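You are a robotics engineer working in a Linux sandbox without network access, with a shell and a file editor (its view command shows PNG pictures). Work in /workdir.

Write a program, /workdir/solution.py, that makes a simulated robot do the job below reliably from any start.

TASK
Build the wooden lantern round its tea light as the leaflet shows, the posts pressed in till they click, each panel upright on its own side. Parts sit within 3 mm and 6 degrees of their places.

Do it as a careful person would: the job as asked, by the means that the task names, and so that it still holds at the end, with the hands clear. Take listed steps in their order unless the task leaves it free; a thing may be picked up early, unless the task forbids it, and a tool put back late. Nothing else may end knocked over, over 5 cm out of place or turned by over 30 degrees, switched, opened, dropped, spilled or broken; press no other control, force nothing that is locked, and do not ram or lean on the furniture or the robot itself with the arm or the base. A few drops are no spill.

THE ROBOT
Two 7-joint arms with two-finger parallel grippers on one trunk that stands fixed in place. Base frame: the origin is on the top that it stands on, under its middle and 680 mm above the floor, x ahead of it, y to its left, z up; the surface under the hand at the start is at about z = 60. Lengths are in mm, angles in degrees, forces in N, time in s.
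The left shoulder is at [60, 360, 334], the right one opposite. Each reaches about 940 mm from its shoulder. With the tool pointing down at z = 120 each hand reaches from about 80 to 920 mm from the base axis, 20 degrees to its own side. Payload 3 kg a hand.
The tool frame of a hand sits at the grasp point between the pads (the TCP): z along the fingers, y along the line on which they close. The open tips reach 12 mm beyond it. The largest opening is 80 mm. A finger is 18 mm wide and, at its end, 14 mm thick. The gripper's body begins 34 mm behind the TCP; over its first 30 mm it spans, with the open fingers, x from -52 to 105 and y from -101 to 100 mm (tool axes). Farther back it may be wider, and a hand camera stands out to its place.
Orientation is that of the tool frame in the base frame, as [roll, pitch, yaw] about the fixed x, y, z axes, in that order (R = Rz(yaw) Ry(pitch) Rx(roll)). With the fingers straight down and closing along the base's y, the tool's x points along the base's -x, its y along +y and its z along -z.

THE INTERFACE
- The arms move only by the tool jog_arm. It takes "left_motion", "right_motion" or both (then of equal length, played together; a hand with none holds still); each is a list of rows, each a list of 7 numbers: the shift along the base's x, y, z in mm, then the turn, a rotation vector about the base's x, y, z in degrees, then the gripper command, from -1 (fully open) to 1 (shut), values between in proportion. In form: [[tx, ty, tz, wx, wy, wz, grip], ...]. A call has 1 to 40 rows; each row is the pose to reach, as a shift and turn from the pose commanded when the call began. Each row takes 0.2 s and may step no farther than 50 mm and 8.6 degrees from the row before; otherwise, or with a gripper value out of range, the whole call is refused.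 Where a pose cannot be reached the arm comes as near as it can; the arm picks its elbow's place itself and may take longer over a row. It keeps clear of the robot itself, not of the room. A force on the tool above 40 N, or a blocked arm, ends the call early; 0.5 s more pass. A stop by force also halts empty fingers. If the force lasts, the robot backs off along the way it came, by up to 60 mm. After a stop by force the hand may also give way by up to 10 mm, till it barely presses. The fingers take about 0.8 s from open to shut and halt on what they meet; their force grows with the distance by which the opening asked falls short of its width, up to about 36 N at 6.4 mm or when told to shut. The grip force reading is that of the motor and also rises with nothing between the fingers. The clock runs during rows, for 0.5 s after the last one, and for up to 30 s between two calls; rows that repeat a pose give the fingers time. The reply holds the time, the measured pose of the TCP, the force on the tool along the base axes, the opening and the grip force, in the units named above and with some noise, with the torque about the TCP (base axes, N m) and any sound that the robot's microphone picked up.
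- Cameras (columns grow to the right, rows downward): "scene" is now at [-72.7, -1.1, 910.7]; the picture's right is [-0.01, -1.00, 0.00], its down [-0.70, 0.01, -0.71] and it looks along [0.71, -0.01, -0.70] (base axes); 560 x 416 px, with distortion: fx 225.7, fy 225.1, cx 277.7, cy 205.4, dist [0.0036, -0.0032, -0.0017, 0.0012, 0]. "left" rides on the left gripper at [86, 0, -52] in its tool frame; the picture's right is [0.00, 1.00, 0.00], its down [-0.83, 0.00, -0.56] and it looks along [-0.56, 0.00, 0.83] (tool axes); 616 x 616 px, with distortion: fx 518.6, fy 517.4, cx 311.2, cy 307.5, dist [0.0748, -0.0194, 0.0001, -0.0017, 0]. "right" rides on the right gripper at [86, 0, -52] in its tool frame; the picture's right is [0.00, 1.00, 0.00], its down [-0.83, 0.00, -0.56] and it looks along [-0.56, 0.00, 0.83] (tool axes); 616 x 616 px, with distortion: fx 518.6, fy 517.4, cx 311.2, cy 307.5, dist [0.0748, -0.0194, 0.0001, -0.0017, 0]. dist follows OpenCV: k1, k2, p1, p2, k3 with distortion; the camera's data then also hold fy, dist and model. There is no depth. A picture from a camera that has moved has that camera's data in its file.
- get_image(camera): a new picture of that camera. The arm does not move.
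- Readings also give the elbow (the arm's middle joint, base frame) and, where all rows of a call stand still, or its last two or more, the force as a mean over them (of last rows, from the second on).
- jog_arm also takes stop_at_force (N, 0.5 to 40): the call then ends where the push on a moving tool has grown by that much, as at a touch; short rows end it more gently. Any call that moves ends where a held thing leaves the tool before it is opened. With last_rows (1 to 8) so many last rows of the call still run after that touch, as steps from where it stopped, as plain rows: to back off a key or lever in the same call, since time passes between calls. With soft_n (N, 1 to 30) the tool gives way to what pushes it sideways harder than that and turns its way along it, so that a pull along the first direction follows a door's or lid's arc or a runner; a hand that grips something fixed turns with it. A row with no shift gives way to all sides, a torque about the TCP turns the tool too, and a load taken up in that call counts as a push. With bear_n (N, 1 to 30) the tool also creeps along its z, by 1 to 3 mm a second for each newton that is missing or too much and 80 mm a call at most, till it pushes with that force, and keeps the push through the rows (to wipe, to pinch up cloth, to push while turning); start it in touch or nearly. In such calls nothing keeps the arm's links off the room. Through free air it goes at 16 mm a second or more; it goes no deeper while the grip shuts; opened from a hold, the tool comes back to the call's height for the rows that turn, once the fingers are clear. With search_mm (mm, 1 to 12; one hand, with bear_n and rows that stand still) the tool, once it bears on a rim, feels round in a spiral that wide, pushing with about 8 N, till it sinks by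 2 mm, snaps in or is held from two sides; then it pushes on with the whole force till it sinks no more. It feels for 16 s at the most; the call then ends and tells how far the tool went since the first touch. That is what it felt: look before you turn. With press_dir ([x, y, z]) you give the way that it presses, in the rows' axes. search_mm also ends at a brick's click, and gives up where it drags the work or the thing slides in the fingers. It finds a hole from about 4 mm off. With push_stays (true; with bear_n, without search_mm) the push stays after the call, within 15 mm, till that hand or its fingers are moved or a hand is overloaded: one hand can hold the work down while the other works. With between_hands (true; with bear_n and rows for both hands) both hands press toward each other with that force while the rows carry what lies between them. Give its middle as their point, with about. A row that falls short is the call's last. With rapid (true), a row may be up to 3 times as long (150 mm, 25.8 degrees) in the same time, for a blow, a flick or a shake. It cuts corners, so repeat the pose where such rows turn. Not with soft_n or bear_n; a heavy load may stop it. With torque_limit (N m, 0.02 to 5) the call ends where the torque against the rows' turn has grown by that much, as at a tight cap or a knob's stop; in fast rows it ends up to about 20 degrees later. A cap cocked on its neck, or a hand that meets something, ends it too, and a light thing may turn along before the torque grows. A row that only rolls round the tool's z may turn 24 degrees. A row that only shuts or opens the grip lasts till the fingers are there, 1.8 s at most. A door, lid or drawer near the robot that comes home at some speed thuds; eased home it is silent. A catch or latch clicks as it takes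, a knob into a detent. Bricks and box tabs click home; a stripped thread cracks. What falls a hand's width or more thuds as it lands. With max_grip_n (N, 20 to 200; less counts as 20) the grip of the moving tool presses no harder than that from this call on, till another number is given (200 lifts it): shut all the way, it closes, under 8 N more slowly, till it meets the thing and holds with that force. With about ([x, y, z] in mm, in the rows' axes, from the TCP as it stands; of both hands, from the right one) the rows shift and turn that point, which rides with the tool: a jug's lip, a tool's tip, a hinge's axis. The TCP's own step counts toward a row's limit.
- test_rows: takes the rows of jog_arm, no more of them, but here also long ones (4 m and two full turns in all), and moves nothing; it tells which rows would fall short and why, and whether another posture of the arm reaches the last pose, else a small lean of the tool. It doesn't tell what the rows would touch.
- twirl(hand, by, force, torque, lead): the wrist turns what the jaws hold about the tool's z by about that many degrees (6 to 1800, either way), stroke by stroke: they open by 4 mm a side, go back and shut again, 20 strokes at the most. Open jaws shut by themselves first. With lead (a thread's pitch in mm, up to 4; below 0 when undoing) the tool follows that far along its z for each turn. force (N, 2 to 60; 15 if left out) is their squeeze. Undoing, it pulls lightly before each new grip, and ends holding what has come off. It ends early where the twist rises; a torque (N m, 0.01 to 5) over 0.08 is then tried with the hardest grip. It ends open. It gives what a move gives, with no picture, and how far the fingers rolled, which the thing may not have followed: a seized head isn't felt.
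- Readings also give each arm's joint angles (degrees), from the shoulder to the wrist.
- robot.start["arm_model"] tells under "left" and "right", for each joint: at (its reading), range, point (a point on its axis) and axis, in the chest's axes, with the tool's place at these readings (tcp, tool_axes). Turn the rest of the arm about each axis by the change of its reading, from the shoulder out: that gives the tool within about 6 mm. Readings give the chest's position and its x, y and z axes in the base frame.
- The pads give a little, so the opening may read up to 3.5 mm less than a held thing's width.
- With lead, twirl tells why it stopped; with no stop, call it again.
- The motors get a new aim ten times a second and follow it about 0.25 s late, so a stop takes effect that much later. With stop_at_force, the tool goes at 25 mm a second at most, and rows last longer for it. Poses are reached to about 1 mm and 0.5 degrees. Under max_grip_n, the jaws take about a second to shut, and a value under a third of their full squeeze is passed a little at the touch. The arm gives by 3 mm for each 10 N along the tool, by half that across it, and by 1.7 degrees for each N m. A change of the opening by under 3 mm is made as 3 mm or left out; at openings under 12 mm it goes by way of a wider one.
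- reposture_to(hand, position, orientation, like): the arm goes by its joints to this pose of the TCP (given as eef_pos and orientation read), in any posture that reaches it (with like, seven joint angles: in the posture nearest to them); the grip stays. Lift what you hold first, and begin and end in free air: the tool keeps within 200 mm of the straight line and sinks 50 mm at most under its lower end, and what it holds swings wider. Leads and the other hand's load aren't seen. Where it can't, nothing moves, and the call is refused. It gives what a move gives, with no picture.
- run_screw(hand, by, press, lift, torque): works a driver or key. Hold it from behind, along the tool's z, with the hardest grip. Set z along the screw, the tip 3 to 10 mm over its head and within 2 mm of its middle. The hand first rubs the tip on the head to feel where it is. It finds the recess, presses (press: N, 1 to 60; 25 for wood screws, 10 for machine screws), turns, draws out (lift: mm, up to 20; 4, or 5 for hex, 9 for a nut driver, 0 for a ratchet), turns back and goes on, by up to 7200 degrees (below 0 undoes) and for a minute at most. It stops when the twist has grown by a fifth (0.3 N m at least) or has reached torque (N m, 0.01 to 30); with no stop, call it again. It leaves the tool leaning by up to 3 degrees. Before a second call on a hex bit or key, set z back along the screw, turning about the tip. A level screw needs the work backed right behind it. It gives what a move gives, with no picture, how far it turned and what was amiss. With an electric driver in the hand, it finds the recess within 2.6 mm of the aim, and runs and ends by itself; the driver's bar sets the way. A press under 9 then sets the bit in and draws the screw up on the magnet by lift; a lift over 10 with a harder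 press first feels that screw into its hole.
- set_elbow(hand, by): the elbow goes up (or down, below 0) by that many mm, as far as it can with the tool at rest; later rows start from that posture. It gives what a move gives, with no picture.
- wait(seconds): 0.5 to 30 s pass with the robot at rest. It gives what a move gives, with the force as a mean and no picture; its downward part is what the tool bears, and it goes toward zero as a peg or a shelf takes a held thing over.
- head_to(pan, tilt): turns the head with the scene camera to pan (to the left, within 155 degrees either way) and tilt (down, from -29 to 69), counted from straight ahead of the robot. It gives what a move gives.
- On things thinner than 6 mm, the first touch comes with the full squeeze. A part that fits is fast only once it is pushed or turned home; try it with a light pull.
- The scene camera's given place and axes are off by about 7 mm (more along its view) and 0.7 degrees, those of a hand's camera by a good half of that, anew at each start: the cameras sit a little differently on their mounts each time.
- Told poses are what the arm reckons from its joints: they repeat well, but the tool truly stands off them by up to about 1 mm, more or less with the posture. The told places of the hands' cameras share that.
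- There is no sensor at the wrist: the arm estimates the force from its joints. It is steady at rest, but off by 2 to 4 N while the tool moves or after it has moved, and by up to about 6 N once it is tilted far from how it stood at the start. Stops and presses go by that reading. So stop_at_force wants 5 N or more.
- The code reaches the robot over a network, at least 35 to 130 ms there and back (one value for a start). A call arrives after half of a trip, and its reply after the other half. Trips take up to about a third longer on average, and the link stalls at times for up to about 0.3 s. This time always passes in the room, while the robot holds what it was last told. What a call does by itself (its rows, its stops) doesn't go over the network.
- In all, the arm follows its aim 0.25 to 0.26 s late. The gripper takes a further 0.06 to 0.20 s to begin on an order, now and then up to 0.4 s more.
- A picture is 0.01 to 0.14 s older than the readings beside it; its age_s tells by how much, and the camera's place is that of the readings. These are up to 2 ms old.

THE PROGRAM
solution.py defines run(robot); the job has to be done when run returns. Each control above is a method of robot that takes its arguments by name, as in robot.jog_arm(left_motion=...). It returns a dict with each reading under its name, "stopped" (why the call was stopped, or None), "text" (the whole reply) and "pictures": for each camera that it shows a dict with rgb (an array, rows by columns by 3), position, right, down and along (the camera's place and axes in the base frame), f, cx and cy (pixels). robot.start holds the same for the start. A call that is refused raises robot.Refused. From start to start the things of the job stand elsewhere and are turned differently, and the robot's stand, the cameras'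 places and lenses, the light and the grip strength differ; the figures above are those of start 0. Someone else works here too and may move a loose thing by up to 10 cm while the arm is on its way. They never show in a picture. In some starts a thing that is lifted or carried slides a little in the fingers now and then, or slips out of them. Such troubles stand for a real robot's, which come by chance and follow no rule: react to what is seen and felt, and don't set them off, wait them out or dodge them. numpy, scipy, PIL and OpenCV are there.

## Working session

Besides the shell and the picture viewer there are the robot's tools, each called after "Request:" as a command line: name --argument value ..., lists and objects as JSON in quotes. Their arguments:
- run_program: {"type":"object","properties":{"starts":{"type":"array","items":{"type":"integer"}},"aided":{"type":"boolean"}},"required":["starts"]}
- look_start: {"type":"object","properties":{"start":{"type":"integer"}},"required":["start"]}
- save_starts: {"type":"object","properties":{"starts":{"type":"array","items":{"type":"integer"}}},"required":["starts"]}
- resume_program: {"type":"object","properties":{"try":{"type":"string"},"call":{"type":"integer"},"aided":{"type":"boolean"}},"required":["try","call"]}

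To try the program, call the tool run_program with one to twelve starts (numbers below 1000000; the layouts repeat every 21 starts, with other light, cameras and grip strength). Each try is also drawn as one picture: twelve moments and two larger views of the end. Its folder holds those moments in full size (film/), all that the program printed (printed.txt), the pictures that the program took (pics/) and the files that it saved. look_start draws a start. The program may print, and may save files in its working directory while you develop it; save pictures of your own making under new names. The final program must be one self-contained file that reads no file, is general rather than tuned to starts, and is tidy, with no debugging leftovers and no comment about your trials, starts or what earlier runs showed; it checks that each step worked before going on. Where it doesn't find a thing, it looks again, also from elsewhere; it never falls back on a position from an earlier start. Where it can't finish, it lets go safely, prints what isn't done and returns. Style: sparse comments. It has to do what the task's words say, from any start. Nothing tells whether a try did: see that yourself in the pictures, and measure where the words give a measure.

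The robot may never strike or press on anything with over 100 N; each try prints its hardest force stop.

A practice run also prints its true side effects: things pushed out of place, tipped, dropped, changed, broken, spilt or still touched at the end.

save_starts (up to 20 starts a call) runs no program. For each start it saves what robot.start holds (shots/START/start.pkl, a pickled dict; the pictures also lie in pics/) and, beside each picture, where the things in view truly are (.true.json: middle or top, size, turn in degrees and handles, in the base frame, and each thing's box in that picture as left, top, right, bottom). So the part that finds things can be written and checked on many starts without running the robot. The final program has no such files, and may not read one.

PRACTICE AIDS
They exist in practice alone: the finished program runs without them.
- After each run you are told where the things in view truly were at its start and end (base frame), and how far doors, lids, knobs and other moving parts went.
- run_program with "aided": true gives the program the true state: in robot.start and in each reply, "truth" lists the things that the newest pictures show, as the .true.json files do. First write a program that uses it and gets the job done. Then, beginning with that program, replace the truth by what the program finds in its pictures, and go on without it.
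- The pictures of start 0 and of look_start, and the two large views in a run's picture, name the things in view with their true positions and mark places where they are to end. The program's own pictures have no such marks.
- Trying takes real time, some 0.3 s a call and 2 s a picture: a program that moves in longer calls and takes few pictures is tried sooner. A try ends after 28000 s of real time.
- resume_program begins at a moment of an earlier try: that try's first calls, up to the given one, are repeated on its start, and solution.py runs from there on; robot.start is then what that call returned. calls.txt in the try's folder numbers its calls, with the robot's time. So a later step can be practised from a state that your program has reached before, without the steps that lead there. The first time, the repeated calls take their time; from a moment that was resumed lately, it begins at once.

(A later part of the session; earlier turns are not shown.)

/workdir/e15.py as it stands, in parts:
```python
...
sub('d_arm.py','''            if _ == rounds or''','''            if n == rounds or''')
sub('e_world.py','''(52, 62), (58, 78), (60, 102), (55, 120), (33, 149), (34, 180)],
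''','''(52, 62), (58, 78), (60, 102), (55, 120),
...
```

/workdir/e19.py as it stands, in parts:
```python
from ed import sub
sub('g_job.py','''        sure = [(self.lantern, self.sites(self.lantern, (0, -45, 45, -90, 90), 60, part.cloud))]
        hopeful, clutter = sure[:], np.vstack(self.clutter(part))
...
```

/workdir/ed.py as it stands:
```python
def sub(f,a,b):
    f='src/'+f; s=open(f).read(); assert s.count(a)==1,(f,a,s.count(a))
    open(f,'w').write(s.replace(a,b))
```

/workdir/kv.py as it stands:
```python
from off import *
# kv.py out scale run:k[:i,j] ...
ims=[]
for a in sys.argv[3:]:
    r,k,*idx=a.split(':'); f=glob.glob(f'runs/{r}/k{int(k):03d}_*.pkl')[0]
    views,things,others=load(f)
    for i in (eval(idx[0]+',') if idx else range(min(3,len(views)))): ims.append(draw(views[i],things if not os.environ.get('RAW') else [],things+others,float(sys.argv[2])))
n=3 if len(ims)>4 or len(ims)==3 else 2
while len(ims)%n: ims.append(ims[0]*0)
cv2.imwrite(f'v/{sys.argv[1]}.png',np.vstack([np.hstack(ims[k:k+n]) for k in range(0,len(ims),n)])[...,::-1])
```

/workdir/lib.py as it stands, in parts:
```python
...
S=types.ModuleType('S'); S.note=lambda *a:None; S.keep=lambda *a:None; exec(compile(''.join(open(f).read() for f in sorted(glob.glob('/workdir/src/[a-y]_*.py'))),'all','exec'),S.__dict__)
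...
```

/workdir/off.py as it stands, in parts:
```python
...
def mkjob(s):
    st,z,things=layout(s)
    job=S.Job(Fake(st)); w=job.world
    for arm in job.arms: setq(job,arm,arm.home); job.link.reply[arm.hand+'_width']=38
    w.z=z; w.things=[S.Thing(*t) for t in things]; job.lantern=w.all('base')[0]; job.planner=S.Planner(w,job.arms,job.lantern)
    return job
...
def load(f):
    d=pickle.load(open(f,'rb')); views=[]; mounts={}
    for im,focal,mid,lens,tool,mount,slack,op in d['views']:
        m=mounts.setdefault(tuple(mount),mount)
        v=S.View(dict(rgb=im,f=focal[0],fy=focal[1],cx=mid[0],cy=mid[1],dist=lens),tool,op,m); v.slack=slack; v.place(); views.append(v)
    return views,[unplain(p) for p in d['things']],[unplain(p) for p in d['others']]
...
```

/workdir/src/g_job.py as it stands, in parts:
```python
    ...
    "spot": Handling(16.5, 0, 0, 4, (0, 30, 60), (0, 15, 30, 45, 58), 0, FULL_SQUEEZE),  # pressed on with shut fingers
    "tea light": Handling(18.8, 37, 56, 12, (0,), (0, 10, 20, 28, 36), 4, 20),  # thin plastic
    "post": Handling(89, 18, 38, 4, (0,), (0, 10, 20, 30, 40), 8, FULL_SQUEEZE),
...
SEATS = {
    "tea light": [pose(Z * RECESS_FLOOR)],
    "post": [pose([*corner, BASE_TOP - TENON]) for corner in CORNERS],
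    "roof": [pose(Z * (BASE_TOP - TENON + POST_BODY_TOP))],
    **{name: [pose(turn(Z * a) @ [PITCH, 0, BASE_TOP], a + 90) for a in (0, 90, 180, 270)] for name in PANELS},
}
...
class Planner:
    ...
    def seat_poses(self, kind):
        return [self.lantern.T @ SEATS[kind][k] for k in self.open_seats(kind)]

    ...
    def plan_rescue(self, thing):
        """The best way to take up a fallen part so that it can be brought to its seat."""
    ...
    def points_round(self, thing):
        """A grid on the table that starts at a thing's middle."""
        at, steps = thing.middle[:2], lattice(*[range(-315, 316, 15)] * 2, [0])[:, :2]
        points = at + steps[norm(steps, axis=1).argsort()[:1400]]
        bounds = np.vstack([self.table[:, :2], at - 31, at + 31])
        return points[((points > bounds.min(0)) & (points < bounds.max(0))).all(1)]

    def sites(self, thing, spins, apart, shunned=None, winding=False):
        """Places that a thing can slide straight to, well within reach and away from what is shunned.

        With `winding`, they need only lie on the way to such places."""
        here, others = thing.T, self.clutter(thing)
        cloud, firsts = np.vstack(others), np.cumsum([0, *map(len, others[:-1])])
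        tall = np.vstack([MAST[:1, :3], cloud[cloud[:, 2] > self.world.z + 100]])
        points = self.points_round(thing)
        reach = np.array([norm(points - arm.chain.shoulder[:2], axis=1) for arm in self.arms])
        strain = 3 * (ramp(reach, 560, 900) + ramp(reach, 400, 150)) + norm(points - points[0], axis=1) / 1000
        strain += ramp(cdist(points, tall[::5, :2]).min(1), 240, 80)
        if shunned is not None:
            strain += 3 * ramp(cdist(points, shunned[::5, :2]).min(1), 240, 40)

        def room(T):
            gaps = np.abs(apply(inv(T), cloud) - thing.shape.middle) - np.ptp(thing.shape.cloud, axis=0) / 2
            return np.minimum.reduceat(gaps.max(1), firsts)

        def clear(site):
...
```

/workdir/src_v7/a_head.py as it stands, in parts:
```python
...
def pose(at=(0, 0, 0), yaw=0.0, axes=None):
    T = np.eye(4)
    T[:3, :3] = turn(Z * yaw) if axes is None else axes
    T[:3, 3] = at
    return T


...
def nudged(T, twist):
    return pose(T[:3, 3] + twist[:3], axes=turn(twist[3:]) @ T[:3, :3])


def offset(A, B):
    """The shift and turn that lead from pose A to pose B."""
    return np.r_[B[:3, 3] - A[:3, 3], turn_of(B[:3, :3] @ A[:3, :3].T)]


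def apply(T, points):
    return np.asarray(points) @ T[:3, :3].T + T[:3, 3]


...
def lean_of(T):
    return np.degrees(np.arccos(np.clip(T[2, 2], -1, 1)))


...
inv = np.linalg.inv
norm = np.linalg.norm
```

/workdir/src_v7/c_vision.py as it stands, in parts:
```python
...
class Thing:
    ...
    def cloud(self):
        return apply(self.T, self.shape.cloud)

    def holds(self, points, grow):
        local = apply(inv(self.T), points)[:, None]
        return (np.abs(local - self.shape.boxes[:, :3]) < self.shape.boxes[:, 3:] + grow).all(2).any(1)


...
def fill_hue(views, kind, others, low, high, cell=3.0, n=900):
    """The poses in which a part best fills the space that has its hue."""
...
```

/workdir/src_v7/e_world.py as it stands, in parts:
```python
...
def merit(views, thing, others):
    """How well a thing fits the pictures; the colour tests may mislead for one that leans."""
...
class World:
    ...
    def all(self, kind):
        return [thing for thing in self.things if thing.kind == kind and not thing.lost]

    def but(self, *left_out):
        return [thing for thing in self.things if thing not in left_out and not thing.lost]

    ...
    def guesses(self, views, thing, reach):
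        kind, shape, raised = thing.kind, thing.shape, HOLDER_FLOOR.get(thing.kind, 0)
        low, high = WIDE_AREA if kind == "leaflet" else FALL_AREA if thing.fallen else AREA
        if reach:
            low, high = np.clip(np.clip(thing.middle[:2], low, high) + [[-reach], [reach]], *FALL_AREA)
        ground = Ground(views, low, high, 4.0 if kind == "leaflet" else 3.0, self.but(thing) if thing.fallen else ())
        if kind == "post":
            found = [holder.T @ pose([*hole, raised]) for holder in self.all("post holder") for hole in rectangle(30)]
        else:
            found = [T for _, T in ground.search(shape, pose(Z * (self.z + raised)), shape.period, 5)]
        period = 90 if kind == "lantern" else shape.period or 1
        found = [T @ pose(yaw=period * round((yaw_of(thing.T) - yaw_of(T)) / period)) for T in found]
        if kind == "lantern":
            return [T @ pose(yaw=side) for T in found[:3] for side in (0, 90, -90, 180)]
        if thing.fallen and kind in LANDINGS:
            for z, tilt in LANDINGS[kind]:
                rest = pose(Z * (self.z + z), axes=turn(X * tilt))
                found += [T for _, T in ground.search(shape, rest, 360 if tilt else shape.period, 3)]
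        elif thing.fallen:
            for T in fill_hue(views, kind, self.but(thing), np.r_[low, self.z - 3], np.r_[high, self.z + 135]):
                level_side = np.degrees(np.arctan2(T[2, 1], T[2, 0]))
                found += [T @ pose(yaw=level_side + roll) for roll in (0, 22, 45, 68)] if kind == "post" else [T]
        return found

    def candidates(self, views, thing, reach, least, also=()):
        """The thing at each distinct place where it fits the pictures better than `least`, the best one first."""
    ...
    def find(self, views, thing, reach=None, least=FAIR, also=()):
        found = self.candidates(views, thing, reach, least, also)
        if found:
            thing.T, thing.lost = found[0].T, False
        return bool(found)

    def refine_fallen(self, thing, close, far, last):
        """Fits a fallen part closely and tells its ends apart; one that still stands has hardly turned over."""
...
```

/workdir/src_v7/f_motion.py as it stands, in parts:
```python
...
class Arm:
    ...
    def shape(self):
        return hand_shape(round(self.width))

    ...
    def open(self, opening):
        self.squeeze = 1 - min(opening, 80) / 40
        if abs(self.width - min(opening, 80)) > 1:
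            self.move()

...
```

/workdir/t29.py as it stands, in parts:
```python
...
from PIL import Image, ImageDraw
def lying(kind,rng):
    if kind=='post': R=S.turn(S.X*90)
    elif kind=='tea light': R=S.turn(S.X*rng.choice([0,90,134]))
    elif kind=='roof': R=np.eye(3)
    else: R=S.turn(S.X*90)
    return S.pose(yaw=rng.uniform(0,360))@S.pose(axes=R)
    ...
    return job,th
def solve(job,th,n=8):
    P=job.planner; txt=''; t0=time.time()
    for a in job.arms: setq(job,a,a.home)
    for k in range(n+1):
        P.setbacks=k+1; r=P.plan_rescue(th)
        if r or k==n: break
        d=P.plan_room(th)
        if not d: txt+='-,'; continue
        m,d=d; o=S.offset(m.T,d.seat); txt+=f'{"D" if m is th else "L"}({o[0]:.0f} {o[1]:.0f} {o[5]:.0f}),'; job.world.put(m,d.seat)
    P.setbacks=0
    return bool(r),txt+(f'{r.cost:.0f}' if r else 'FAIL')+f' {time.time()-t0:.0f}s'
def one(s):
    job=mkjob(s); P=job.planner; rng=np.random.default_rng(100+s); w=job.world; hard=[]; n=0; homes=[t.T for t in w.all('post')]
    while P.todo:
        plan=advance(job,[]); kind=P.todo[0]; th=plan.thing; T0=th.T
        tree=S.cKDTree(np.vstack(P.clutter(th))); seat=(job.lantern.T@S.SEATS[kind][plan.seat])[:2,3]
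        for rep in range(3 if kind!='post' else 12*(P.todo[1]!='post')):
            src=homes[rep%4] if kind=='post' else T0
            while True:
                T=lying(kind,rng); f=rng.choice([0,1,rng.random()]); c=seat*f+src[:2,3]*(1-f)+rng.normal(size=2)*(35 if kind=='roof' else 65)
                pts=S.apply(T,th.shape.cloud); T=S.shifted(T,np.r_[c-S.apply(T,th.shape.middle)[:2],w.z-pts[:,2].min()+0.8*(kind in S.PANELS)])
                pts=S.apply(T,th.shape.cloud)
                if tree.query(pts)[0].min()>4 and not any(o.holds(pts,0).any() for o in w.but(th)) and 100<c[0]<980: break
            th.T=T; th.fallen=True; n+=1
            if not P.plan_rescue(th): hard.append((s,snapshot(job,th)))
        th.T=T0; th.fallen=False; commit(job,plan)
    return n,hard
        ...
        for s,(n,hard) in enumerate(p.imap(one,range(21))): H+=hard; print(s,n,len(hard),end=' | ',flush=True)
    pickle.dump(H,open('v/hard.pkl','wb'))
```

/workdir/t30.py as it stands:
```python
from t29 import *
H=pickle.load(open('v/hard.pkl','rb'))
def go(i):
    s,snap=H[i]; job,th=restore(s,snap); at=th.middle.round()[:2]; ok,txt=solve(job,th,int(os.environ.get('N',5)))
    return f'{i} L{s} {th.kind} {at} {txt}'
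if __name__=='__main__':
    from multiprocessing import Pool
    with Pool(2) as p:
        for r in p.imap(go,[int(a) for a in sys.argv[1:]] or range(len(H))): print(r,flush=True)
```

View /workdir/runs/031_start57/film.png

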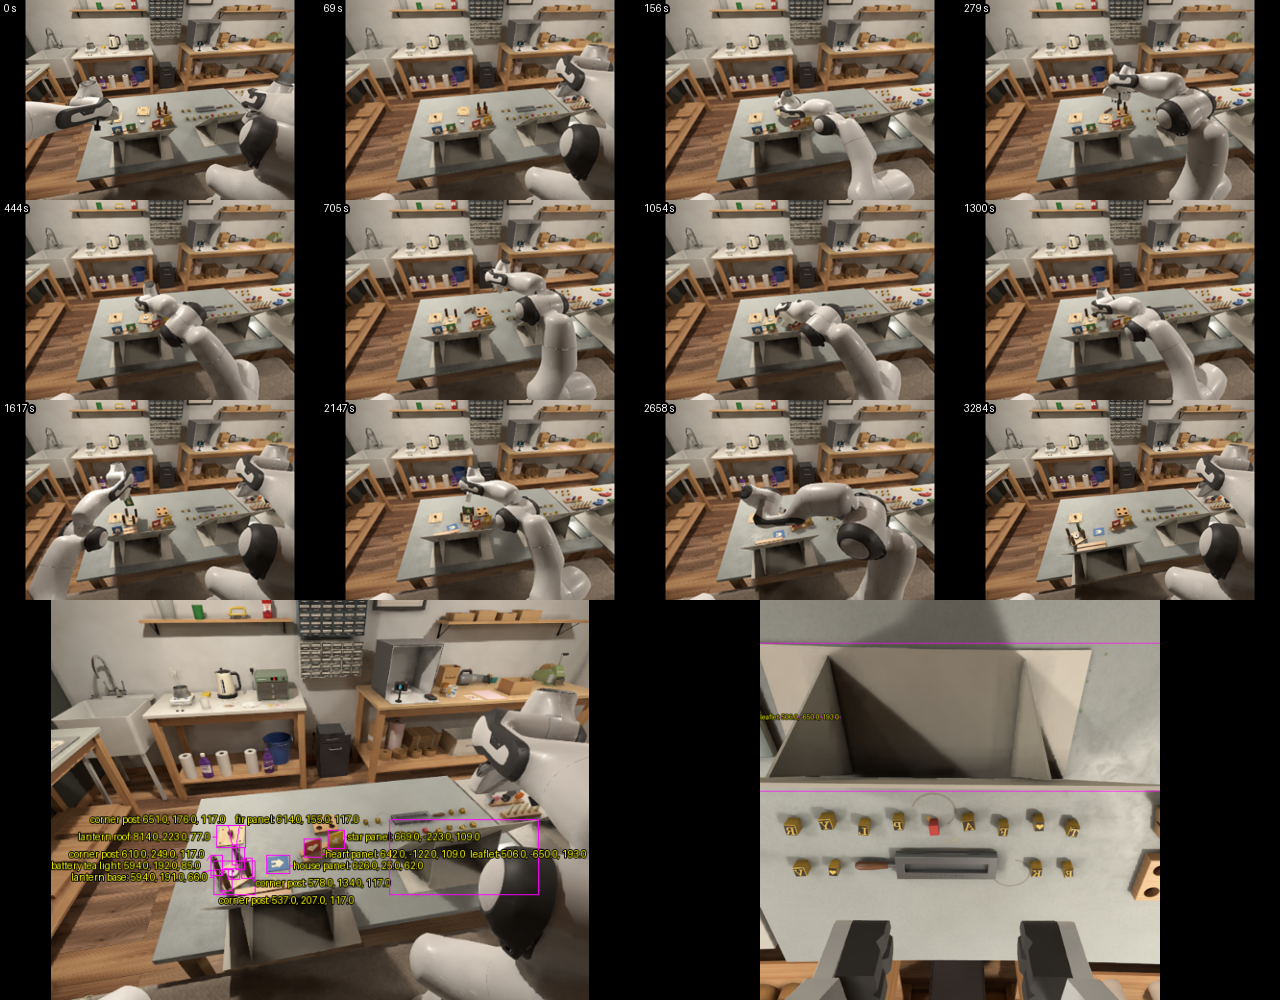

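```bash
cd /workdir && grep -n "TRUE star\|INJECTED star\|kept\|find star\|ends" runs/031_start62/log.txt | awk -F: '$1>0' | tail -32 | cut -c1-120 | head -24; K=$(grep -A40 "INJECTED star" runs/031_start62/log.txt | grep -o "k[0-9]*_round" | head -1 | tr -dc 0-9); echo $K; RAW=1 python kv.py a 0.7 031_start62:$K:0,1,2
```

```text
976:   kept k084_pick 365
979:   kept k085_pick 365
986:      TRUE star panel 602 -190 109 88 0
988:      TRUE star panel 601 -190 159 88 0
990:      TRUE star panel 601 -190 244 88 0
992:      TRUE star panel 686 6 242 44 0
994:      TRUE star panel 686 6 242 45 0
995:   kept k086_place 365
998:INJECTED star [686.2    6.1  232.27]
1001:      TRUE star panel 693 13 198 45 20
1016:   kept k087_round 365
1030:   kept k088_round 365
1050:   kept k089_round 365
1051:   find star 0.35 [ 662.1  -562.24  101.69] [-0.06  0.07  1.  ] 85.79
1056:   ends (0.26, 0.10) 0.06 0.00 [ 662.98 -562.26  100.44]
1057:   kept k090_close 689
1070:   kept k091_round 689
1071:   find star 0.37 [690.29   8.67 145.49] [-0.7  -0.71  0.09] 50.34
1075:      TRUE star panel 696 11 197 47 24
1076:   ends (0.33, 0.32) 0.80 0.26 [689.97   8.57 144.66]
1077:   kept k092_close 689
1090:   kept k093_round 689
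1111:   kept k094_round 689
1112:   find star 0.33 [ 662.13 -562.76  101.69] [-0.05  0.08  1.  ] 85.68
087
```

View /workdir/v/a.png

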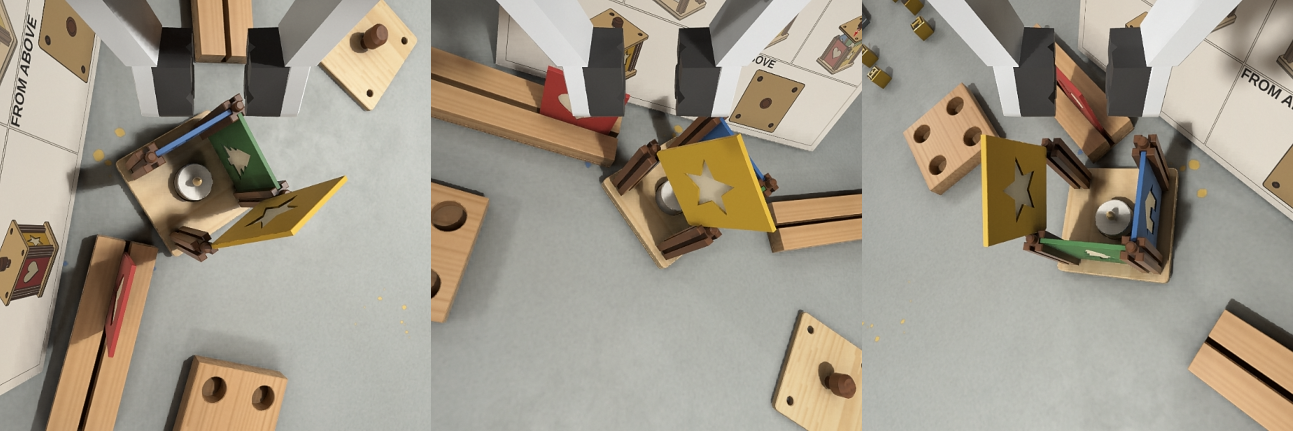

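```bash
cd /workdir && cat > e20.py <<'E'
from ed import sub
sub('e_world.py','''            for T in fill_hue(views, kind, self.but(thing), np.r_[low, self.z - 3], np.r_[high, self.z + 135]):
''','''            top = self.z + (200 if reach else 135)
            for T in fill_hue(views, kind, self.but(thing), np.r_[low, self.z - 3], np.r_[high, top]):
''')
sub('g_job.py','''        def room(T):
            gaps = np.abs(apply(inv(T), cloud) - thing.shape.middle) - np.ptp(thing.shape.cloud, axis=0) / 2
            return np.minimum.reduceat(gaps.max(1), firsts)
''','''        def room(T):
            gaps = np.abs(apply(inv(T), cloud) - thing.shape.middle) - np.ptp(thing.shape.cloud, axis=0) / 2
            return np.minimum.reduceat(gaps[:, sideways].max(1) + 999 * beneath, firsts)
''')
sub('g_job.py','''        points = self.points_round(thing)
''','''        sideways, lowest = np.abs(here[2, :3]).argsort()[:2], thing.cloud[:, 2].min()
        beneath = (cloud[:, 2] < lowest + 2) & (lowest > self.world.z + 8)
        points = self.points_round(thing)
''')
E
python e20.py && ./build.sh && cat > t34.py <<'E'
from off import *
views,things,_=load('runs/031_start62/k087_round.pkl')
job=mkjob(20); w=job.world; P=job.planner
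w.things[:]=things; L=job.lantern=P.lantern=w.all('lantern')[0]; w.z=L.at[2]
P.fitted=[('tea light',0)]+[('post',k) for k in range(4)]
for k in range(4):
    at=(L.T@S.SEATS['fir'][k])[:2,3]
    if S.norm(at-[686,66])<9: P.fitted+=[('fir',k),('house',(k+1)%4)]
print(P.fitted,P.todo)
th=S.Thing('star',S.pose([686,6,188],45)); th.fallen=th.lost=True; w.things.append(th)
t0=time.time()
for c in w.candidates(views,th,130,0.26,[th.T,*P.seat_poses('star')]): print(c.middle,S.lean_of(c.T),S.merit(views,c,w.but(th)),time.time()-t0)
print(w.find(views,th,130)); w.refine_fallen(th,views,[],S.pose()); print(th.lost,th.middle,S.lean_of(th.T))
p=P.plan_rescue(th); print(p and (p.cost,p.arm.hand,p.grip.width))
E
export OMP_NUM_THREADS=1 OPENBLAS_NUM_THREADS=1; python t34.py; grep -n "^=== slide house" -B6 runs/031_start57/log.txt | grep kept | head -3
```

```text
2305 solution.py
[('tea light', 0), ('post', 0), ('post', 1), ('post', 2), ('post', 3), ('fir', 0), ('house', 1)] ('star', 'heart', 'roof')
[693.81  12.84 197.29] 20.080013116151157 0.8638835283198962 2.0812697410583496
True
False [693.81  12.84 197.29] 20.079553785902245
(np.float64(2.151066391797749), 'left', 4)
1480-   kept k132_close 345
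1595-   kept k143_close 345
1710-   kept k154_close 345
```

```bash
cd /workdir && python - <<'E'
s=open('t29.py').read()
s=s.replace("""m,d=d; o=S.offset(m.T,d.seat);""","""m,d=d; o=S.offset(m.T,d.seat); txt+='THROUGH'*through(job,m,o);""")
s=s.replace("def solve(","""def through(job,m,o):
    for f in np.linspace(0.1,1,10):
        t=S.Thing(m.kind,S.nudged(m.T,o*f),m.shape)
        if any((x.holds(t.cloud,[-5,-5,3]).sum()>x.holds(m.cloud,[-5,-5,3]).sum()) for x in job.world.but(m) if x.kind!='leaflet' and not x.fallen): return True
    return False
def solve(""")
s=s.replace("if tree.query(pts)[0].min()>4 and not any(o.holds(pts,0).any() for o in w.but(th)) and 100<c[0]<980: break",
"""gap=tree.query(pts)[0].min()
                if not any(o.holds(pts,0).any() for o in w.but(th)) and 100<c[0]<930 and all(S.norm(pts[:,:2]-a.chain.shoulder[:2],axis=1).min()>125 for a in job.arms) and (not TOUCH or gap<4.5): break""")
s=s.replace("def lying(","TOUCH=1\ndef lying(").replace("range(3 if kind!='post' else 12*","range(1 if kind!='post' else 3*").replace("'v/hard.pkl'","'v/hard2.pkl'").replace("100+s","200+s")
open('t29.py','w').write(s)
s=open('t30.py').read().replace("'v/hard.pkl'","os.environ.get('H','v/hard.pkl')"); open('t30.py','w').write(s)
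E
cat > t35.py <<'E'
from t29 import *
views,(th,),others=load('runs/031_start57/k132_close.pkl')
job=mkjob(15); w=job.world; P=job.planner
w.things[:]=others+[th]; L=job.lantern=P.lantern=w.all('lantern')[0]; w.z=L.at[2]; th.fallen=True
k=[k for k in range(4) if L.holds(S.apply(L.T@S.SEATS['fir'][k],[[0,0,50]]),0).any()][0]
P.fitted=[('tea light',0)]+[('post',k) for k in range(4)]+[('fir',k)]
print(th.kind,th.middle,L.at,solve(job,th,10))
E
export OMP_NUM_THREADS=1 OPENBLAS_NUM_THREADS=1; timeout 570 python t35.py; rm -f v/done; (nohup sh -c 'python t29.py > v/t29b.txt 2>&1; H=v/hard2.pkl N=7 python t30.py > v/t30_touch.txt 2>&1; python t30.py > v/t30_new2.txt 2>&1; python off.py $(seq 0 20) > v/dry_new2.txt 2>&1; touch v/done' >/dev/null 2>&1 &)
```

```text
house [704.81 189.81  60.5 ] [760.85 -62.19  59.92] (False, 'D(30 -90 0),L(-30 30 -45),D(-15 15 0),L(15 -45 0),D(30 -30 0),L(60 30 0),D(-30 30 0),L(-60 -30 0),D(30 -30 0),L(60 30 0),FAIL 222s')
```

```bash
cd /workdir && until [ -f v/done ]; do sleep 20; done; echo finished
```

```text
Still running in the background as job /tmp/bash_jobs.1000/9a5f2fdebe16 (pid 7044).
```

```bash
cd /workdir && sleep 575; cat v/t29b.txt; echo; wc -l v/t30_touch.txt
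```

```text
0 9 2 | 1 9 4 | 2 9 3 | 3 9 0 | 4 9 5 | 5 9 6 | 6 9 4 | 7 9 4 | 8 9 2 | 9 9 5 | 10 9 4 | 11 9 4 | 12 9 4 | 13 9 5 | 14 9 5 | 15 9 6 | 16 9 7 | 17 9 4 | 18 9 5 | 19 9 5 | 20 9 2 | 
57 v/t30_touch.txt
```

```bash
cd /workdir && wc -l v/t30_touch.txt; grep -c THROUGH v/t30_touch.txt; grep "FAIL\|THROUGH" v/t30_touch.txt | cut -c1-150; sleep 540
```

```text
69 v/t30_touch.txt
1
14 L5 tea light [ 513. -106.] L(-45 15 0),L(-75 15 0),L(-30 45 0),L(30 -45 0),L(-30 45 0),L(30 -45 0),L(-30 45 0),FAIL 692s
24 L7 tea light [195. -34.] THROUGHD(135 -135 0),1 23s
35 L10 tea light [ 502. -253.] L(135 45 0),L(-60 30 0),L(60 -30 0),L(-60 30 0),L(60 -30 0),L(-60 30 0),L(60 -30 0),FAIL 717s
37 L10 post [468.  38.] L(-195 75 0),L(60 15 0),L(-60 -15 0),L(60 15 0),L(-60 -15 0),L(60 15 0),L(-60 -15 0),FAIL 205s
43 L12 tea light [ 505. -165.] L(30 75 0),L(45 45 0),L(-45 -45 0),L(45 45 0),L(-45 -45 0),L(45 45 0),L(-45 -45 0),FAIL 182s
57 L15 tea light [ 853. -111.] L(-105 120 0),L(-15 -60 0),L(15 60 0),L(-15 -60 0),L(15 60 0),L(-15 -60 0),L(15 60 0),FAIL 315s
58 L15 post [604. -27.] L(120 30 0),L(-15 60 0),L(15 -60 0),L(-15 60 0),L(15 -60 0),L(-15 60 0),L(15 -60 0),FAIL 92s
61 L15 fir [574. -28.] L(105 30 0),L(0 75 0),L(0 -75 0),L(0 75 0),L(0 -75 0),L(0 75 0),L(0 -75 0),FAIL 112s
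62 L15 heart [575. -27.] L(120 30 0),L(15 -60 0),D(-30 0 0),L(-45 60 0),D(45 0 0),L(45 -75 0),L(-60 15 0),FAIL 182s
```

```bash
cd /workdir && sleep 578; wc -l v/t30_*.txt | tail -5
```

```text
  177 v/t30_new.txt
  100 v/t30_new2.txt
  177 v/t30_old.txt
   86 v/t30_touch.txt
  540 total
```

```bash
cd /workdir && sleep 578; wc -l v/t30_new2.txt
```

```text
162 v/t30_new2.txt
```

```bash
cd /workdir; grep -c FAIL v/t30_old.txt v/t30_new.txt v/t30_new2.txt v/t30_touch.txt; grep THROUGH v/t30_new2.txt v/t30_touch.txt | cut -c1-140; python - <<'E'
o={l.split()[0]:l.strip() for l in open('/workdir/v/t30_new.txt')}; n={l.split()[0]:l.strip() for l in open('/workdir/v/t30_new2.txt')}
for k in n:
    if ('FAIL' in o[k])!=('FAIL' in n[k]): print(o[k],'\n   ->',n[k].split('] ')[1])
E
diff <(sed 's/ cpu.*//' v/dry_new.txt) <(sed 's/ cpu.*//' v/dry_new2.txt) | cut -c1-170
```

```text
v/t30_old.txt:22
v/t30_new.txt:16
v/t30_new2.txt:17
v/t30_touch.txt:10
v/t30_touch.txt:24 L7 tea light [195. -34.] THROUGHD(135 -135 0),1 23s
v/t30_touch.txt:84 L20 tea light [708.  12.] THROUGHD(0 135 0),1 29s
48 L6 post [110. 257.] D(105 30 0),20 14s 
   -> L(15 45 0),L(-45 45 0),L(45 -45 0),L(-45 45 0),L(45 -45 0),FAIL 76s
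```

Request:
run_program --starts '[63,78,83,65,31,37]' --aided true

```text
start 63: the program ran to its end; ended at 2603 s after 1336 calls; force stops 1, the hardest at 40 N; side effects: none; picture: runs/032_start63/film.png
truly, at the start (base frame, mm): lantern base middle [876.0, 58.0, 66.0], turned 86.0 degrees; battery tea light middle [664.0, -14.0, 78.0], turned 26.0 degrees; fir panel middle [622.0, 153.0, 109.0], turned 96.0 degrees; house panel middle [612.0, 257.0, 109.0], turned 96.0 degrees; star panel middle [663.0, -257.0, 109.0], turned 111.0 degrees; heart panel middle [625.0, -160.0, 109.0], turned 111.0 degrees; lantern roof middle [841.0, 255.0, 77.0], turned -40.0 degrees; corner post middle [838.0, -247.0, 118.0], turned 93.0 degrees; corner post middle [778.0, -250.0, 118.0], turned 93.0 degrees; corner post middle [835.0, -187.0, 118.0], turned 93.0 degrees; corner post middle [775.0, -190.0, 118.0], turned 93.0 degrees; panel holder middle [617.0, 205.0, 71.0], turned 96.0 degrees; panel holder middle [644.0, -209.0, 71.0], turned 111.0 degrees; leaflet middle [456.0, -40.0, 193.0], turned 93.0 degrees; letter t type middle [695.0, -410.0, 72.0], turned 83.0 degrees; brass heart middle [683.0, -470.0, 72.0], turned 94.0 degrees
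truly, at the end (base frame, mm): lantern base middle [830.0, -31.0, 66.0], turned 87.0 degrees; battery tea light middle [830.0, -31.0, 85.0], turned 64.0 degrees; house panel middle [659.0, 2.0, 62.0], turned -1.0 degrees; star panel middle [663.0, -257.0, 109.0], turned 111.0 degrees; heart panel middle [625.0, -160.0, 109.0], turned 111.0 degrees; lantern roof middle [841.0, 255.0, 77.0], turned -40.0 degrees; corner post middle [790.0, 12.0, 117.0], turned 87.0 degrees; corner post middle [874.0, 9.0, 117.0], turned -2.0 degrees; corner post middle [870.0, -75.0, 117.0], turned 87.0 degrees; corner post middle [786.0, -72.0, 117.0], turned 87.0 degrees; leaflet middle [506.0, -650.0, 193.0], turned 90.0 degrees
Setback: the tea light slipped out of the fingers.
Setback: the left hand did not get through: stopped in row 22 (left hand): the arm was blocked (forearm on something outside); the commanded pose is now the measured one.
Setback: the post slipped out of the fingers.
Setback: the post slipped out of the fingers.
Setback: the fir is not where it was.
Setback: the fir is not where it was.
Setback: the fir is not where it was.
Setback: the fir slipped out of the fingers.
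Setback: the house slipped out of the fingers.
Not done: house, star, heart, roof.

start 78: the program ran to its end; ended at 1014 s after 676 calls; force stops 0; side effects: none; picture: runs/032_start78/film.png
truly, at the start (base frame, mm): lantern base middle [859.0, -31.0, 66.0], turned 79.0 degrees; battery tea light middle [725.0, -9.0, 78.0], turned -178.0 degrees; fir panel middle [638.0, 79.0, 109.0], turned 95.0 degrees; house panel middle [628.0, 182.0, 109.0], turned 95.0 degrees; star panel middle [669.0, -223.0, 109.0], turned 105.0 degrees; heart panel middle [642.0, -122.0, 109.0], turned 105.0 degrees; lantern roof middle [814.0, 223.0, 77.0], turned 179.0 degrees; corner post middle [844.0, -232.0, 118.0], turned 91.0 degrees; corner post middle [784.0, -234.0, 118.0], turned 91.0 degrees; corner post middle [842.0, -172.0, 118.0], turned 91.0 degrees; corner post middle [782.0, -174.0, 118.0], turned 91.0 degrees; panel holder middle [633.0, 131.0, 71.0], turned 95.0 degrees; leaflet middle [461.0, 8.0, 193.0], turned 89.0 degrees; letter t type middle [695.0, -410.0, 72.0], turned 83.0 degrees; panel holder middle [656.0, -172.0, 71.0], turned 105.0 degrees; brass heart middle [683.0, -470.0, 72.0], turned 94.0 degrees
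truly, at the end (base frame, mm): lantern base middle [745.0, -30.0, 66.0], turned 80.0 degrees; heart panel middle [703.0, -24.0, 117.0], turned -100.0 degrees; lantern roof middle [745.0, -31.0, 179.0], turned 170.0 degrees; corner post middle [779.0, -79.0, 117.0], turned 80.0 degrees; corner post middle [696.0, -65.0, 117.0], turned 80.0 degrees; corner post middle [711.0, 18.0, 117.0], turned 79.0 degrees; corner post middle [793.0, 4.0, 117.0], turned 80.0 degrees; leaflet middle [506.0, -650.0, 193.0], turned 90.0 degrees
Setback: the tea light slipped out of the fingers.
Setback: the post slipped out of the fingers.
Setback: the fir did not go into its seat.
Setback: the house slipped out of the fingers.
Setback: the star slipped out of the fingers.
Setback: the heart slipped out of the fingers.
The lantern is built.

start 83: the program ran to its end; ended at 1523 s after 956 calls; force stops 0; side effects: none; picture: runs/032_start83/film.png
truly, at the start (base frame, mm): lantern base middle [851.0, -40.0, 66.0], turned 44.0 degrees; battery tea light middle [815.0, 112.0, 78.0], turned -16.0 degrees; fir panel middle [635.0, 216.0, 109.0], turned 101.0 degrees; house panel middle [615.0, 318.0, 109.0], turned 101.0 degrees; star panel middle [602.0, -190.0, 109.0], turned 89.0 degrees; heart panel middle [604.0, -86.0, 109.0], turned 89.0 degrees; lantern roof middle [831.0, 254.0, 77.0], turned 157.0 degrees; corner post middle [782.0, -239.0, 118.0], turned 86.0 degrees; corner post middle [722.0, -235.0, 118.0], turned 86.0 degrees; corner post middle [787.0, -179.0, 118.0], turned 86.0 degrees; corner post middle [727.0, -175.0, 118.0], turned 86.0 degrees; leaflet middle [448.0, 30.0, 193.0], turned 93.0 degrees; panel holder middle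 [625.0, 267.0, 71.0], turned 101.0 degrees; panel holder middle [603.0, -138.0, 71.0], turned 89.0 degrees; letter t type middle [695.0, -410.0, 72.0], turned 83.0 degrees; post holder middle [755.0, -207.0, 71.0], turned 86.0 degrees
truly, at the end (base frame, mm): lantern base middle [665.0, 39.0, 66.0], turned 44.0 degrees; star panel middle [635.0, 10.0, 117.0], turned 134.0 degrees; heart panel middle [635.0, 70.0, 117.0], turned 44.0 degrees; lantern roof middle [665.0, 39.0, 179.0], turned 134.0 degrees; corner post middle [724.0, 38.0, 117.0], turned 134.0 degrees; corner post middle [664.0, -20.0, 117.0], turned -136.0 degrees; corner post middle [605.0, 40.0, 117.0], turned 134.0 degrees; corner post middle [666.0, 99.0, 117.0], turned 134.0 degrees; leaflet middle [506.0, -650.0, 193.0], turned 90.0 degrees
Setback: the tea light slipped out of the fingers.
Setback: the post slipped out of the fingers.
Setback: the post did not go into its seat.
Setback: the fir slipped out of the fingers.
Setback: the left hand did not get through: stopped in row 1 (left hand): the force on the tool changed by as much as was asked; the commanded pose now lies on the row's line, as far along as the tool got.
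Setback: the house slipped out of the fingers.
Setback: the star slipped out of the fingers.
Setback: the heart slipped out of the fingers.
The lantern is built.

start 65: the program ran to its end; ended at 2165 s after 1129 calls; force stops 3, the hardest at 40 N; side effects: none; picture: runs/032_start65/film.png
truly, at the start (base frame, mm): lantern base middle [776.0, 89.0, 66.0], turned -64.0 degrees; battery tea light middle [641.0, 2.0, 78.0], turned -134.0 degrees; fir panel middle [624.0, 174.0, 109.0], turned 98.0 degrees; house panel middle [610.0, 278.0, 109.0], turned 98.0 degrees; star panel middle [601.0, -218.0, 109.0], turned 87.0 degrees; heart panel middle [607.0, -114.0, 109.0], turned 87.0 degrees; lantern roof middle [832.0, 257.0, 77.0], turned -157.0 degrees; corner post middle [802.0, -242.0, 118.0], turned 103.0 degrees; corner post middle [744.0, -255.0, 118.0], turned 103.0 degrees; corner post middle [789.0, -183.0, 118.0], turned 103.0 degrees; corner post middle [730.0, -197.0, 118.0], turned 103.0 degrees; panel holder middle [617.0, 226.0, 71.0], turned 98.0 degrees; leaflet middle [506.0, -650.0, 193.0], turned 90.0 degrees; foiled travel journal middle [485.0, -940.0, 67.0], turned 94.0 degrees; leaflet middle [436.0, 10.0, 193.0], turned 90.0 degrees; letter a type middle [683.0, -590.0, 72.0], turned 99.0 degrees
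truly, at the end (base frame, mm): lantern base middle [806.0, 1.0, 66.0], turned -60.0 degrees; battery tea light middle [806.0, 0.0, 85.0], turned -112.0 degrees; fir panel middle [624.0, 174.0, 109.0], turned 98.0 degrees; house panel middle [610.0, 278.0, 109.0], turned 98.0 degrees; star panel middle [601.0, -218.0, 109.0], turned 87.0 degrees; heart panel middle [607.0, -114.0, 109.0], turned 87.0 degrees; lantern roof middle [832.0, 257.0, 77.0], turned -157.0 degrees; corner post middle [822.0, 58.0, 117.0], turned 119.0 degrees; corner post middle [791.0, -57.0, 117.0], turned -148.0 degrees; corner post middle [749.0, 16.0, 117.0], turned -150.0 degrees; corner post middle [604.0, 14.0, 69.0], turned -95.0 degrees; leaflet middle [506.0, -650.0, 193.0], turned 90.0 degrees
Setback: the tea light slipped out of the fingers.
Setback: the post slipped out of the fingers.
Setback: the post slipped out of the fingers.
Setback: the post slipped out of the fingers.
Setback: the post slipped out of the fingers.
Not done: post, fir, house, star, heart, roof.

start 31: the program ran to its end; ended at 1309 s after 866 calls; force stops 0; side effects: none; picture: runs/032_start31/film.png
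truly, at the start (base frame, mm): lantern base middle [200.0, -97.0, 6.0], turned -47.0 degrees; battery tea light middle [568.0, -330.0, 18.0], turned -103.0 degrees; fir panel middle [411.0, -227.0, 49.0], turned -91.0 degrees; house panel middle [409.0, -331.0, 49.0], turned -91.0 degrees; star panel middle [366.0, 190.0, 49.0], turned -84.0 degrees; heart panel middle [377.0, 86.0, 49.0], turned -84.0 degrees; lantern roof middle [274.0, -354.0, 17.0], turned 67.0 degrees; corner post middle [203.0, 194.0, 58.0], turned -93.0 degrees; corner post middle [263.0, 191.0, 58.0], turned -93.0 degrees; corner post middle [200.0, 134.0, 58.0], turned -93.0 degrees; corner post middle [260.0, 131.0, 58.0], turned -93.0 degrees; leaflet middle [592.0, -27.0, 133.0], turned -95.0 degrees; panel holder middle [410.0, -279.0, 11.0], turned -91.0 degrees; panel holder middle [371.0, 138.0, 11.0], turned -84.0 degrees
truly, at the end (base frame, mm): lantern base middle [337.0, -52.0, 6.0], turned -41.0 degrees; fir panel middle [309.0, -84.0, 57.0], turned -41.0 degrees; house panel middle [369.0, -79.0, 57.0], turned -131.0 degrees; star panel middle [306.0, -25.0, 57.0], turned -131.0 degrees; lantern roof middle [337.0, -52.0, 119.0], turned -41.0 degrees; corner post middle [333.0, 7.0, 57.0], turned -41.0 degrees; corner post middle [278.0, -56.0, 57.0], turned -41.0 degrees; corner post middle [396.0, -48.0, 57.0], turned -131.0 degrees; corner post middle [341.0, -111.0, 57.0], turned 139.0 degrees; leaflet middle [544.0, 600.0, 133.0], turned -90.0 degrees
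Setback: the post slipped out of the fingers.
Setback: the fir slipped out of the fingers.
Setback: the house did not go into its seat.
Setback: the star has slid in the fingers.
Setback: the heart is not where it was.
Setback: the heart slipped out of the fingers.
The lantern is built.

start 37: the program ran to its end; ended at 1051 s after 665 calls; force stops 0; side effects: none; picture: runs/032_start37/film.png
truly, at the start (base frame, mm): lantern base middle [149.0, -5.0, 6.0], turned -127.0 degrees; battery tea light middle [221.0, -365.0, 18.0], turned -21.0 degrees; fir panel middle [443.0, -127.0, 49.0], turned -93.0 degrees; house panel middle [437.0, -231.0, 49.0], turned -93.0 degrees; star panel middle [378.0, 141.0, 49.0], turned -100.0 degrees; heart panel middle [361.0, 38.0, 49.0], turned -100.0 degrees; lantern roof middle [199.0, -209.0, 17.0], turned 7.0 degrees; corner post middle [204.0, 203.0, 58.0], turned -87.0 degrees; corner post middle [264.0, 207.0, 58.0], turned -87.0 degrees; corner post middle [207.0, 143.0, 58.0], turned -87.0 degrees; corner post middle [267.0, 147.0, 58.0], turned -87.0 degrees; leaflet middle [596.0, -1.0, 133.0], turned -89.0 degrees; panel holder middle [440.0, -179.0, 11.0], turned -93.0 degrees; letter t type middle [355.0, 360.0, 12.0], turned -97.0 degrees; brass heart middle [367.0, 420.0, 12.0], turned -86.0 degrees; panel holder middle [369.0, 90.0, 11.0], turned -100.0 degrees
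truly, at the end (base frame, mm): lantern base middle [312.0, -84.0, 6.0], turned -131.0 degrees; fir panel middle [280.0, -57.0, 57.0], turned -131.0 degrees; lantern roof middle [312.0, -84.0, 119.0], turned -41.0 degrees; corner post middle [371.0, -80.0, 57.0], turned -41.0 degrees; corner post middle [308.0, -25.0, 57.0], turned -131.0 degrees; corner post middle [316.0, -144.0, 57.0], turned -41.0 degrees; corner post middle [253.0, -88.0, 57.0], turned -41.0 degrees; leaflet middle [544.0, 600.0, 133.0], turned -90.0 degrees
Setback: the tea light slipped out of the fingers.
Setback: the fir slipped out of the fingers.
Setback: the house slipped out of the fingers.
Setback: the star slipped out of the fingers.
Setback: the heart slipped out of the fingers.
The lantern is built.
```

```bash
cd /workdir && python st.py 032 | grep "start6[35]"; grep -n "forearm" -B22 runs/032_start63/log.txt | grep -v "kept\|review\|KEYS" | cut -c1-210 | head -22; for r in 63 65; do echo == $r; grep "^=== slide\|INJECTED\|TROUBLE\|40 N\|above" runs/032_start$r/log.txt | cut -c1-150 | tail -22; done
```

```text
start63 teL6 REF#61 INJ [#66 SLIP jz206] SLIDE teR26r HAND REF#208 [#225 left hand did not get through: stopped in row 22] teL7r SLIDE poR5 INJ [#343 SLIP jz273] poR3 INJ [#413 SLIP jz215] poR1r s poR3 s poR2 s fiL1 [#565 fir is not where it was ] fiL1 [#586 fir is not where it was ] fiL1 [#608 fir is not where it was ] fiL2 INJ [#649 SLIP jz246] hoL1 INJ [#690 SLIP rz287] SLIDE SLIDE SLIDE SLIDE SLIDE SLIDE SLIDE SLIDE SLIDE SLIDE SLIDE SLIDE SLIDE cpu 903 | Not done: house, star, heart
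start65 teL1 INJ [#61 SLIP rz212] teL2r SLIDE poR0 INJ [#180 SLIP rz278] poR0 INJ [#225 SLIP rz283] poL1r poR1 s poR1 [#380 SLIP jz176] SLIDE SLIDE SLIDE SLIDE SLIDE SLIDE SLIDE SLIDE SLIDE SLIDE SLIDE poL24r HAND [#1013 SLIP rz264] SLIDE SLIDE cpu 518 | Not done: post, fir, house, 
306-  #203 t387.4 jog l [-0.59 -3.52 -0.16  0.12  0.02 -0.03 -0.4 ] -> [660.9 -42.5 242.1] F [ 3.9 -2.5 -2.7] w 55.90 0.00  
307-  #204 t389.6 jog l [0. 0. 0. 0. 0. 0. 1.] -> [660.9 -42.4 242.2] F [ 3.9 -2.6 -2.6] w 36.50 18.60  
308-  #205 t390.5 jog r [ 0.    0.    0.    0.    0.    0.   -0.29] -> [669.5 -64.6 251.2] F [ 0.  -2.4 -0.3] w 51.60 0.10  
309-  #206 t393.9 jog r [ 19.23 -52.87  41.65   0.     0.     0.    -0.29] -> [ 688.4 -118.   293.1] F [ 0.5 -1.7  0.1] w 51.60 0.10  
310-  #207 t396.8 rep r [ 412.   -607.    479.98] -> [ 411.4 -607.9  479.7] F [-1.2 -0.1  1.2] w 51.60 0.00 0.40 
311-      TRUE leaflet 506 -650 193 90 0
312-  #208 reposture_to REFUSED it found no way there; nothing moved
313-  #209 t398.9 jog l [  4.64  -0.52  -8.99   4.44 -29.07  -8.34   1.  ] -> [665.3 -42.5 233. ] F [ 2.8 -3.8 -4.5] w 36.50 19.00  
314-      TRUE battery tea light 666 -48 233 -84 100
315-  #210 t401.5 jog l [ 31.52  12.28  -1.81   3.99 -43.59 -17.7    1.  ] -> [696.7 -30.2 230.9] F [ 2.3 -3.4 -2.5] w 36.50 18.80  
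316-      TRUE battery tea light 695 -35 231 -19 96
317-  #211 t404.6 jog l [ 55.56  23.69  21.81   5.89 -41.25 -23.25   1.  ] -> [752.4  -6.2 252.4] F [ 3.  -2.6 -1.9] w 36.50 18.30  
318-      TRUE battery tea light 750 -10 251 -30 74
319-  #212 t408.7 jog l [ 65.16  29.98  51.22  11.34 -38.05 -26.97   1.  ] -> [817.7  23.4 303.8] F [ 2.  -2.4  0.4] w 36.50 18.40  
320-      TRUE battery tea light 816 21 300 -57 40
321-  #213 t413.4 jog l [ 58.63  35.72  77.58  20.02 -33.49 -26.17   1.  ] -> [876.3  58.9 380.9] F [ 2.7  0.6 -0.4] w 36.50 18.40  
322-      TRUE battery tea light 876 59 376 -87 2
323-  #214 t415.2 rep l [876.34  59.12 211.38] -> [876.4  59.1 211.9] F [ 3.1  0.3 -0.3] w 36.50 18.10 0.60 
324-      TRUE battery tea light 877 59 207 -87 2
326-track base 0.75 131 [-0.32 -0.44  0.34 -0.01  0.    0.06] [876.42  58.47  59.81] -4.11
327-load [-0.16 -0.08  0.45 -0.01 -0.13 -0.01] (0.46, 54) or [  1.26  -0.01  -6.1    0.01 -12.58   0.01] (0.88, 32)
328:  #217 t421.7 jog l [  -1.23    0.17 -107.58   -6.99  -10.46   -0.12    1.  ] -> [879.8  57.1 121.4] F [ 3.3 -0.1 -0.7] w 36.50 18.70  stopped in row 22 (left hand): the arm was blocked (forearm on somethin
== 63
!!! TROUBLE the fir is not where it was 
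!!! TROUBLE the fir is not where it was 
INJECTED fir [726.97  31.84 209.27]
!!! TROUBLE the fir slipped out of the fingers 
INJECTED house [756.08 108.54 250.11]
!!! TROUBLE the house slipped out of the fingers 
=== slide house left 0.00 [-15.  75.   0.   0.   0.   0.] [ 0.  0. -1.] [690.   234.    63.27]
=== slide lantern left 1.10 [-15. -90.   0.   0.   0.   0.] [ 0.16  0.   -0.99] [726.66  31.9   71.82]
=== slide house left 0.00 [ 0. 30.  0.  0.  0.  0.] [ 0.  0. -1.] [680.   266.    63.26]
=== slide lantern right 0.51 [-75.  15.   0.   0.   0.   0.] [ 0.  0. -1.] [711.04 -57.89  71.58]
=== slide house left 0.13 [   0. -180.    0.    0.    0.    0.] [ 0.  0. -1.] [740.   319.    62.68]
  #918 t1660.6 jog l [   0. -180.    0.    0.    0.    0.    1.] -> [741.9 304.8  76.2] F [ 1.7 -0.1 -1.6] w 0.00 0.00  stopped in row 5 (left hand): 
    KEYS {'stopped in row 5 (left hand)': 'the force on the tool passed its limit at 40 N (the readings are from after the stop); the commanded pose i
    TEXT stopped in row 5 (left hand): the force on the tool passed its limit at 40 N (the readings are from after the stop); the commanded pose is no
=== slide lantern right 1.46 [ 60. -15.   0.   0.   0.   0.] [ 0.16 -0.   -0.99] [635.58 -42.94  71.6 ]
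=== slide house left 0.18 [   0. -180.    0.    0.    0.    0.] [ 0.  0. -1.] [737.   315.    62.56]
=== slide lantern right 0.26 [ 30. -75.   0.   0.   0.   0.] [ 0.  0. -1.] [694.49 -57.94  71.81]
=== slide house left 0.58 [-15. -90.   0.   0.   0.   0.] [ 0.  0. -1.] [690.   150.    62.98]
=== slide lantern right 2.96 [90. 15.  0.  0.  0.  0.] [ 0.16 -0.   -0.99] [ 723.96 -132.96   71.7 ]
=== slide house left 0.27 [-75. -30.   0.   0.   0.   0.] [ 0.  0. -1.] [709.    80.    62.97]
=== slide lantern right 3.62 [15. 45.  0.  0.  0.  0.] [ 0.31  0.   -0.95] [ 814.38 -118.45   71.62]
=== slide house left 0.19 [ 15. -15.   0.   0.   0.   0.] [ 0.  0. -1.] [675.    44.    62.76]
== 65
    TEXT stopped in row 2 (left hand): the force on the tool passed its limit at 40 N (the readings are from after the stop); the commanded pose is no
!!! TROUBLE the post slipped out of the fingers 
=== slide lantern left 0.54 [180. -30.   0.   0.   0.   0.] [ 0.  0. -1.] [571.16  45.99  63.92]
=== slide lantern left 0.87 [-15.  60.   0.   0.   0.   0.] [-0.   -0.17 -0.98] [750.78  16.1   63.88]
=== slide lantern left 0.79 [ 15. -60.   0.   0.   0.   0.] [ 0.  0. -1.] [735.08  75.75  64.36]
=== slide lantern right 1.41 [-15.  60.   0.   0.   0.   0.] [ 0.17 -0.   -0.98] [749.8   15.57  63.85]
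=== slide lantern left 0.82 [ 15. -60.   0.   0.   0.   0.] [ 0.  0. -1.] [734.13  75.84  63.88]
=== slide post right 4.94 [15. 75.  0.  0.  0.  0.] [-0.26  0.   -0.97] [546.     6.    78.06]
  #753 t1459.2 jog r [15. 75.  0.  0.  0.  0.  1.] -> [556.5  47.   91.3] F [-1.9  0.4  3.2] w 0.00 0.10  stopped in row 11 (right hand): the force on
    KEYS {'stopped in row 11 (right hand)': 'the force on the tool passed its limit at 40 N (the readings are from after the stop); the commanded pose
    TEXT stopped in row 11 (right hand): the force on the tool passed its limit at 40 N (the readings are from after the stop); the commanded pose is 
=== slide post left 5.49 [45.  0.  0.  0.  0.  0.] [-0.43 -0.25 -0.87] [549.  35.  77.]
=== slide post left 4.01 [45.  0.  0.  0.  0.  0.] [-0.43 -0.25 -0.87] [551.    33.    77.34]
=== slide post left 5.84 [45. 60.  0.  0.  0.  0.] [-0.22 -0.13 -0.97] [551.    14.    77.58]
  #885 t1711.0 jog l [45. 60.  0.  0.  0.  0.  1.] -> [587.6  62.8  74. ] F [-2.7  2.4  1.9] w 0.70 1.20  stopped in row 14 (left hand): the force on 
    KEYS {'stopped in row 14 (left hand)': 'the force on the tool passed its limit at 40 N (the readings are from after the stop); the commanded pose 
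    TEXT stopped in row 14 (left hand): the force on the tool passed its limit at 40 N (the readings are from after the stop); the commanded pose is n
=== slide post left 4.94 [45.  0.  0.  0.  0.  0.] [-0.22  0.13 -0.97] [552.    27.    77.75]
=== slide post left 6.90 [60. 15.  0.  0.  0.  0.] [-0.13 -0.22 -0.97] [595.   -23.    77.42]
!!! TROUBLE the post slipped out of the fingers 
=== slide post left 4.59 [ 45. -60.   0.   0.   0.   0.] [-0.43 -0.25 -0.87] [555.    54.    77.45]
=== slide post left 1.11 [ 30. -30.   0.   0.   0.   0.] [-0.22 -0.13 -0.97] [580.    54.    77.95]
```

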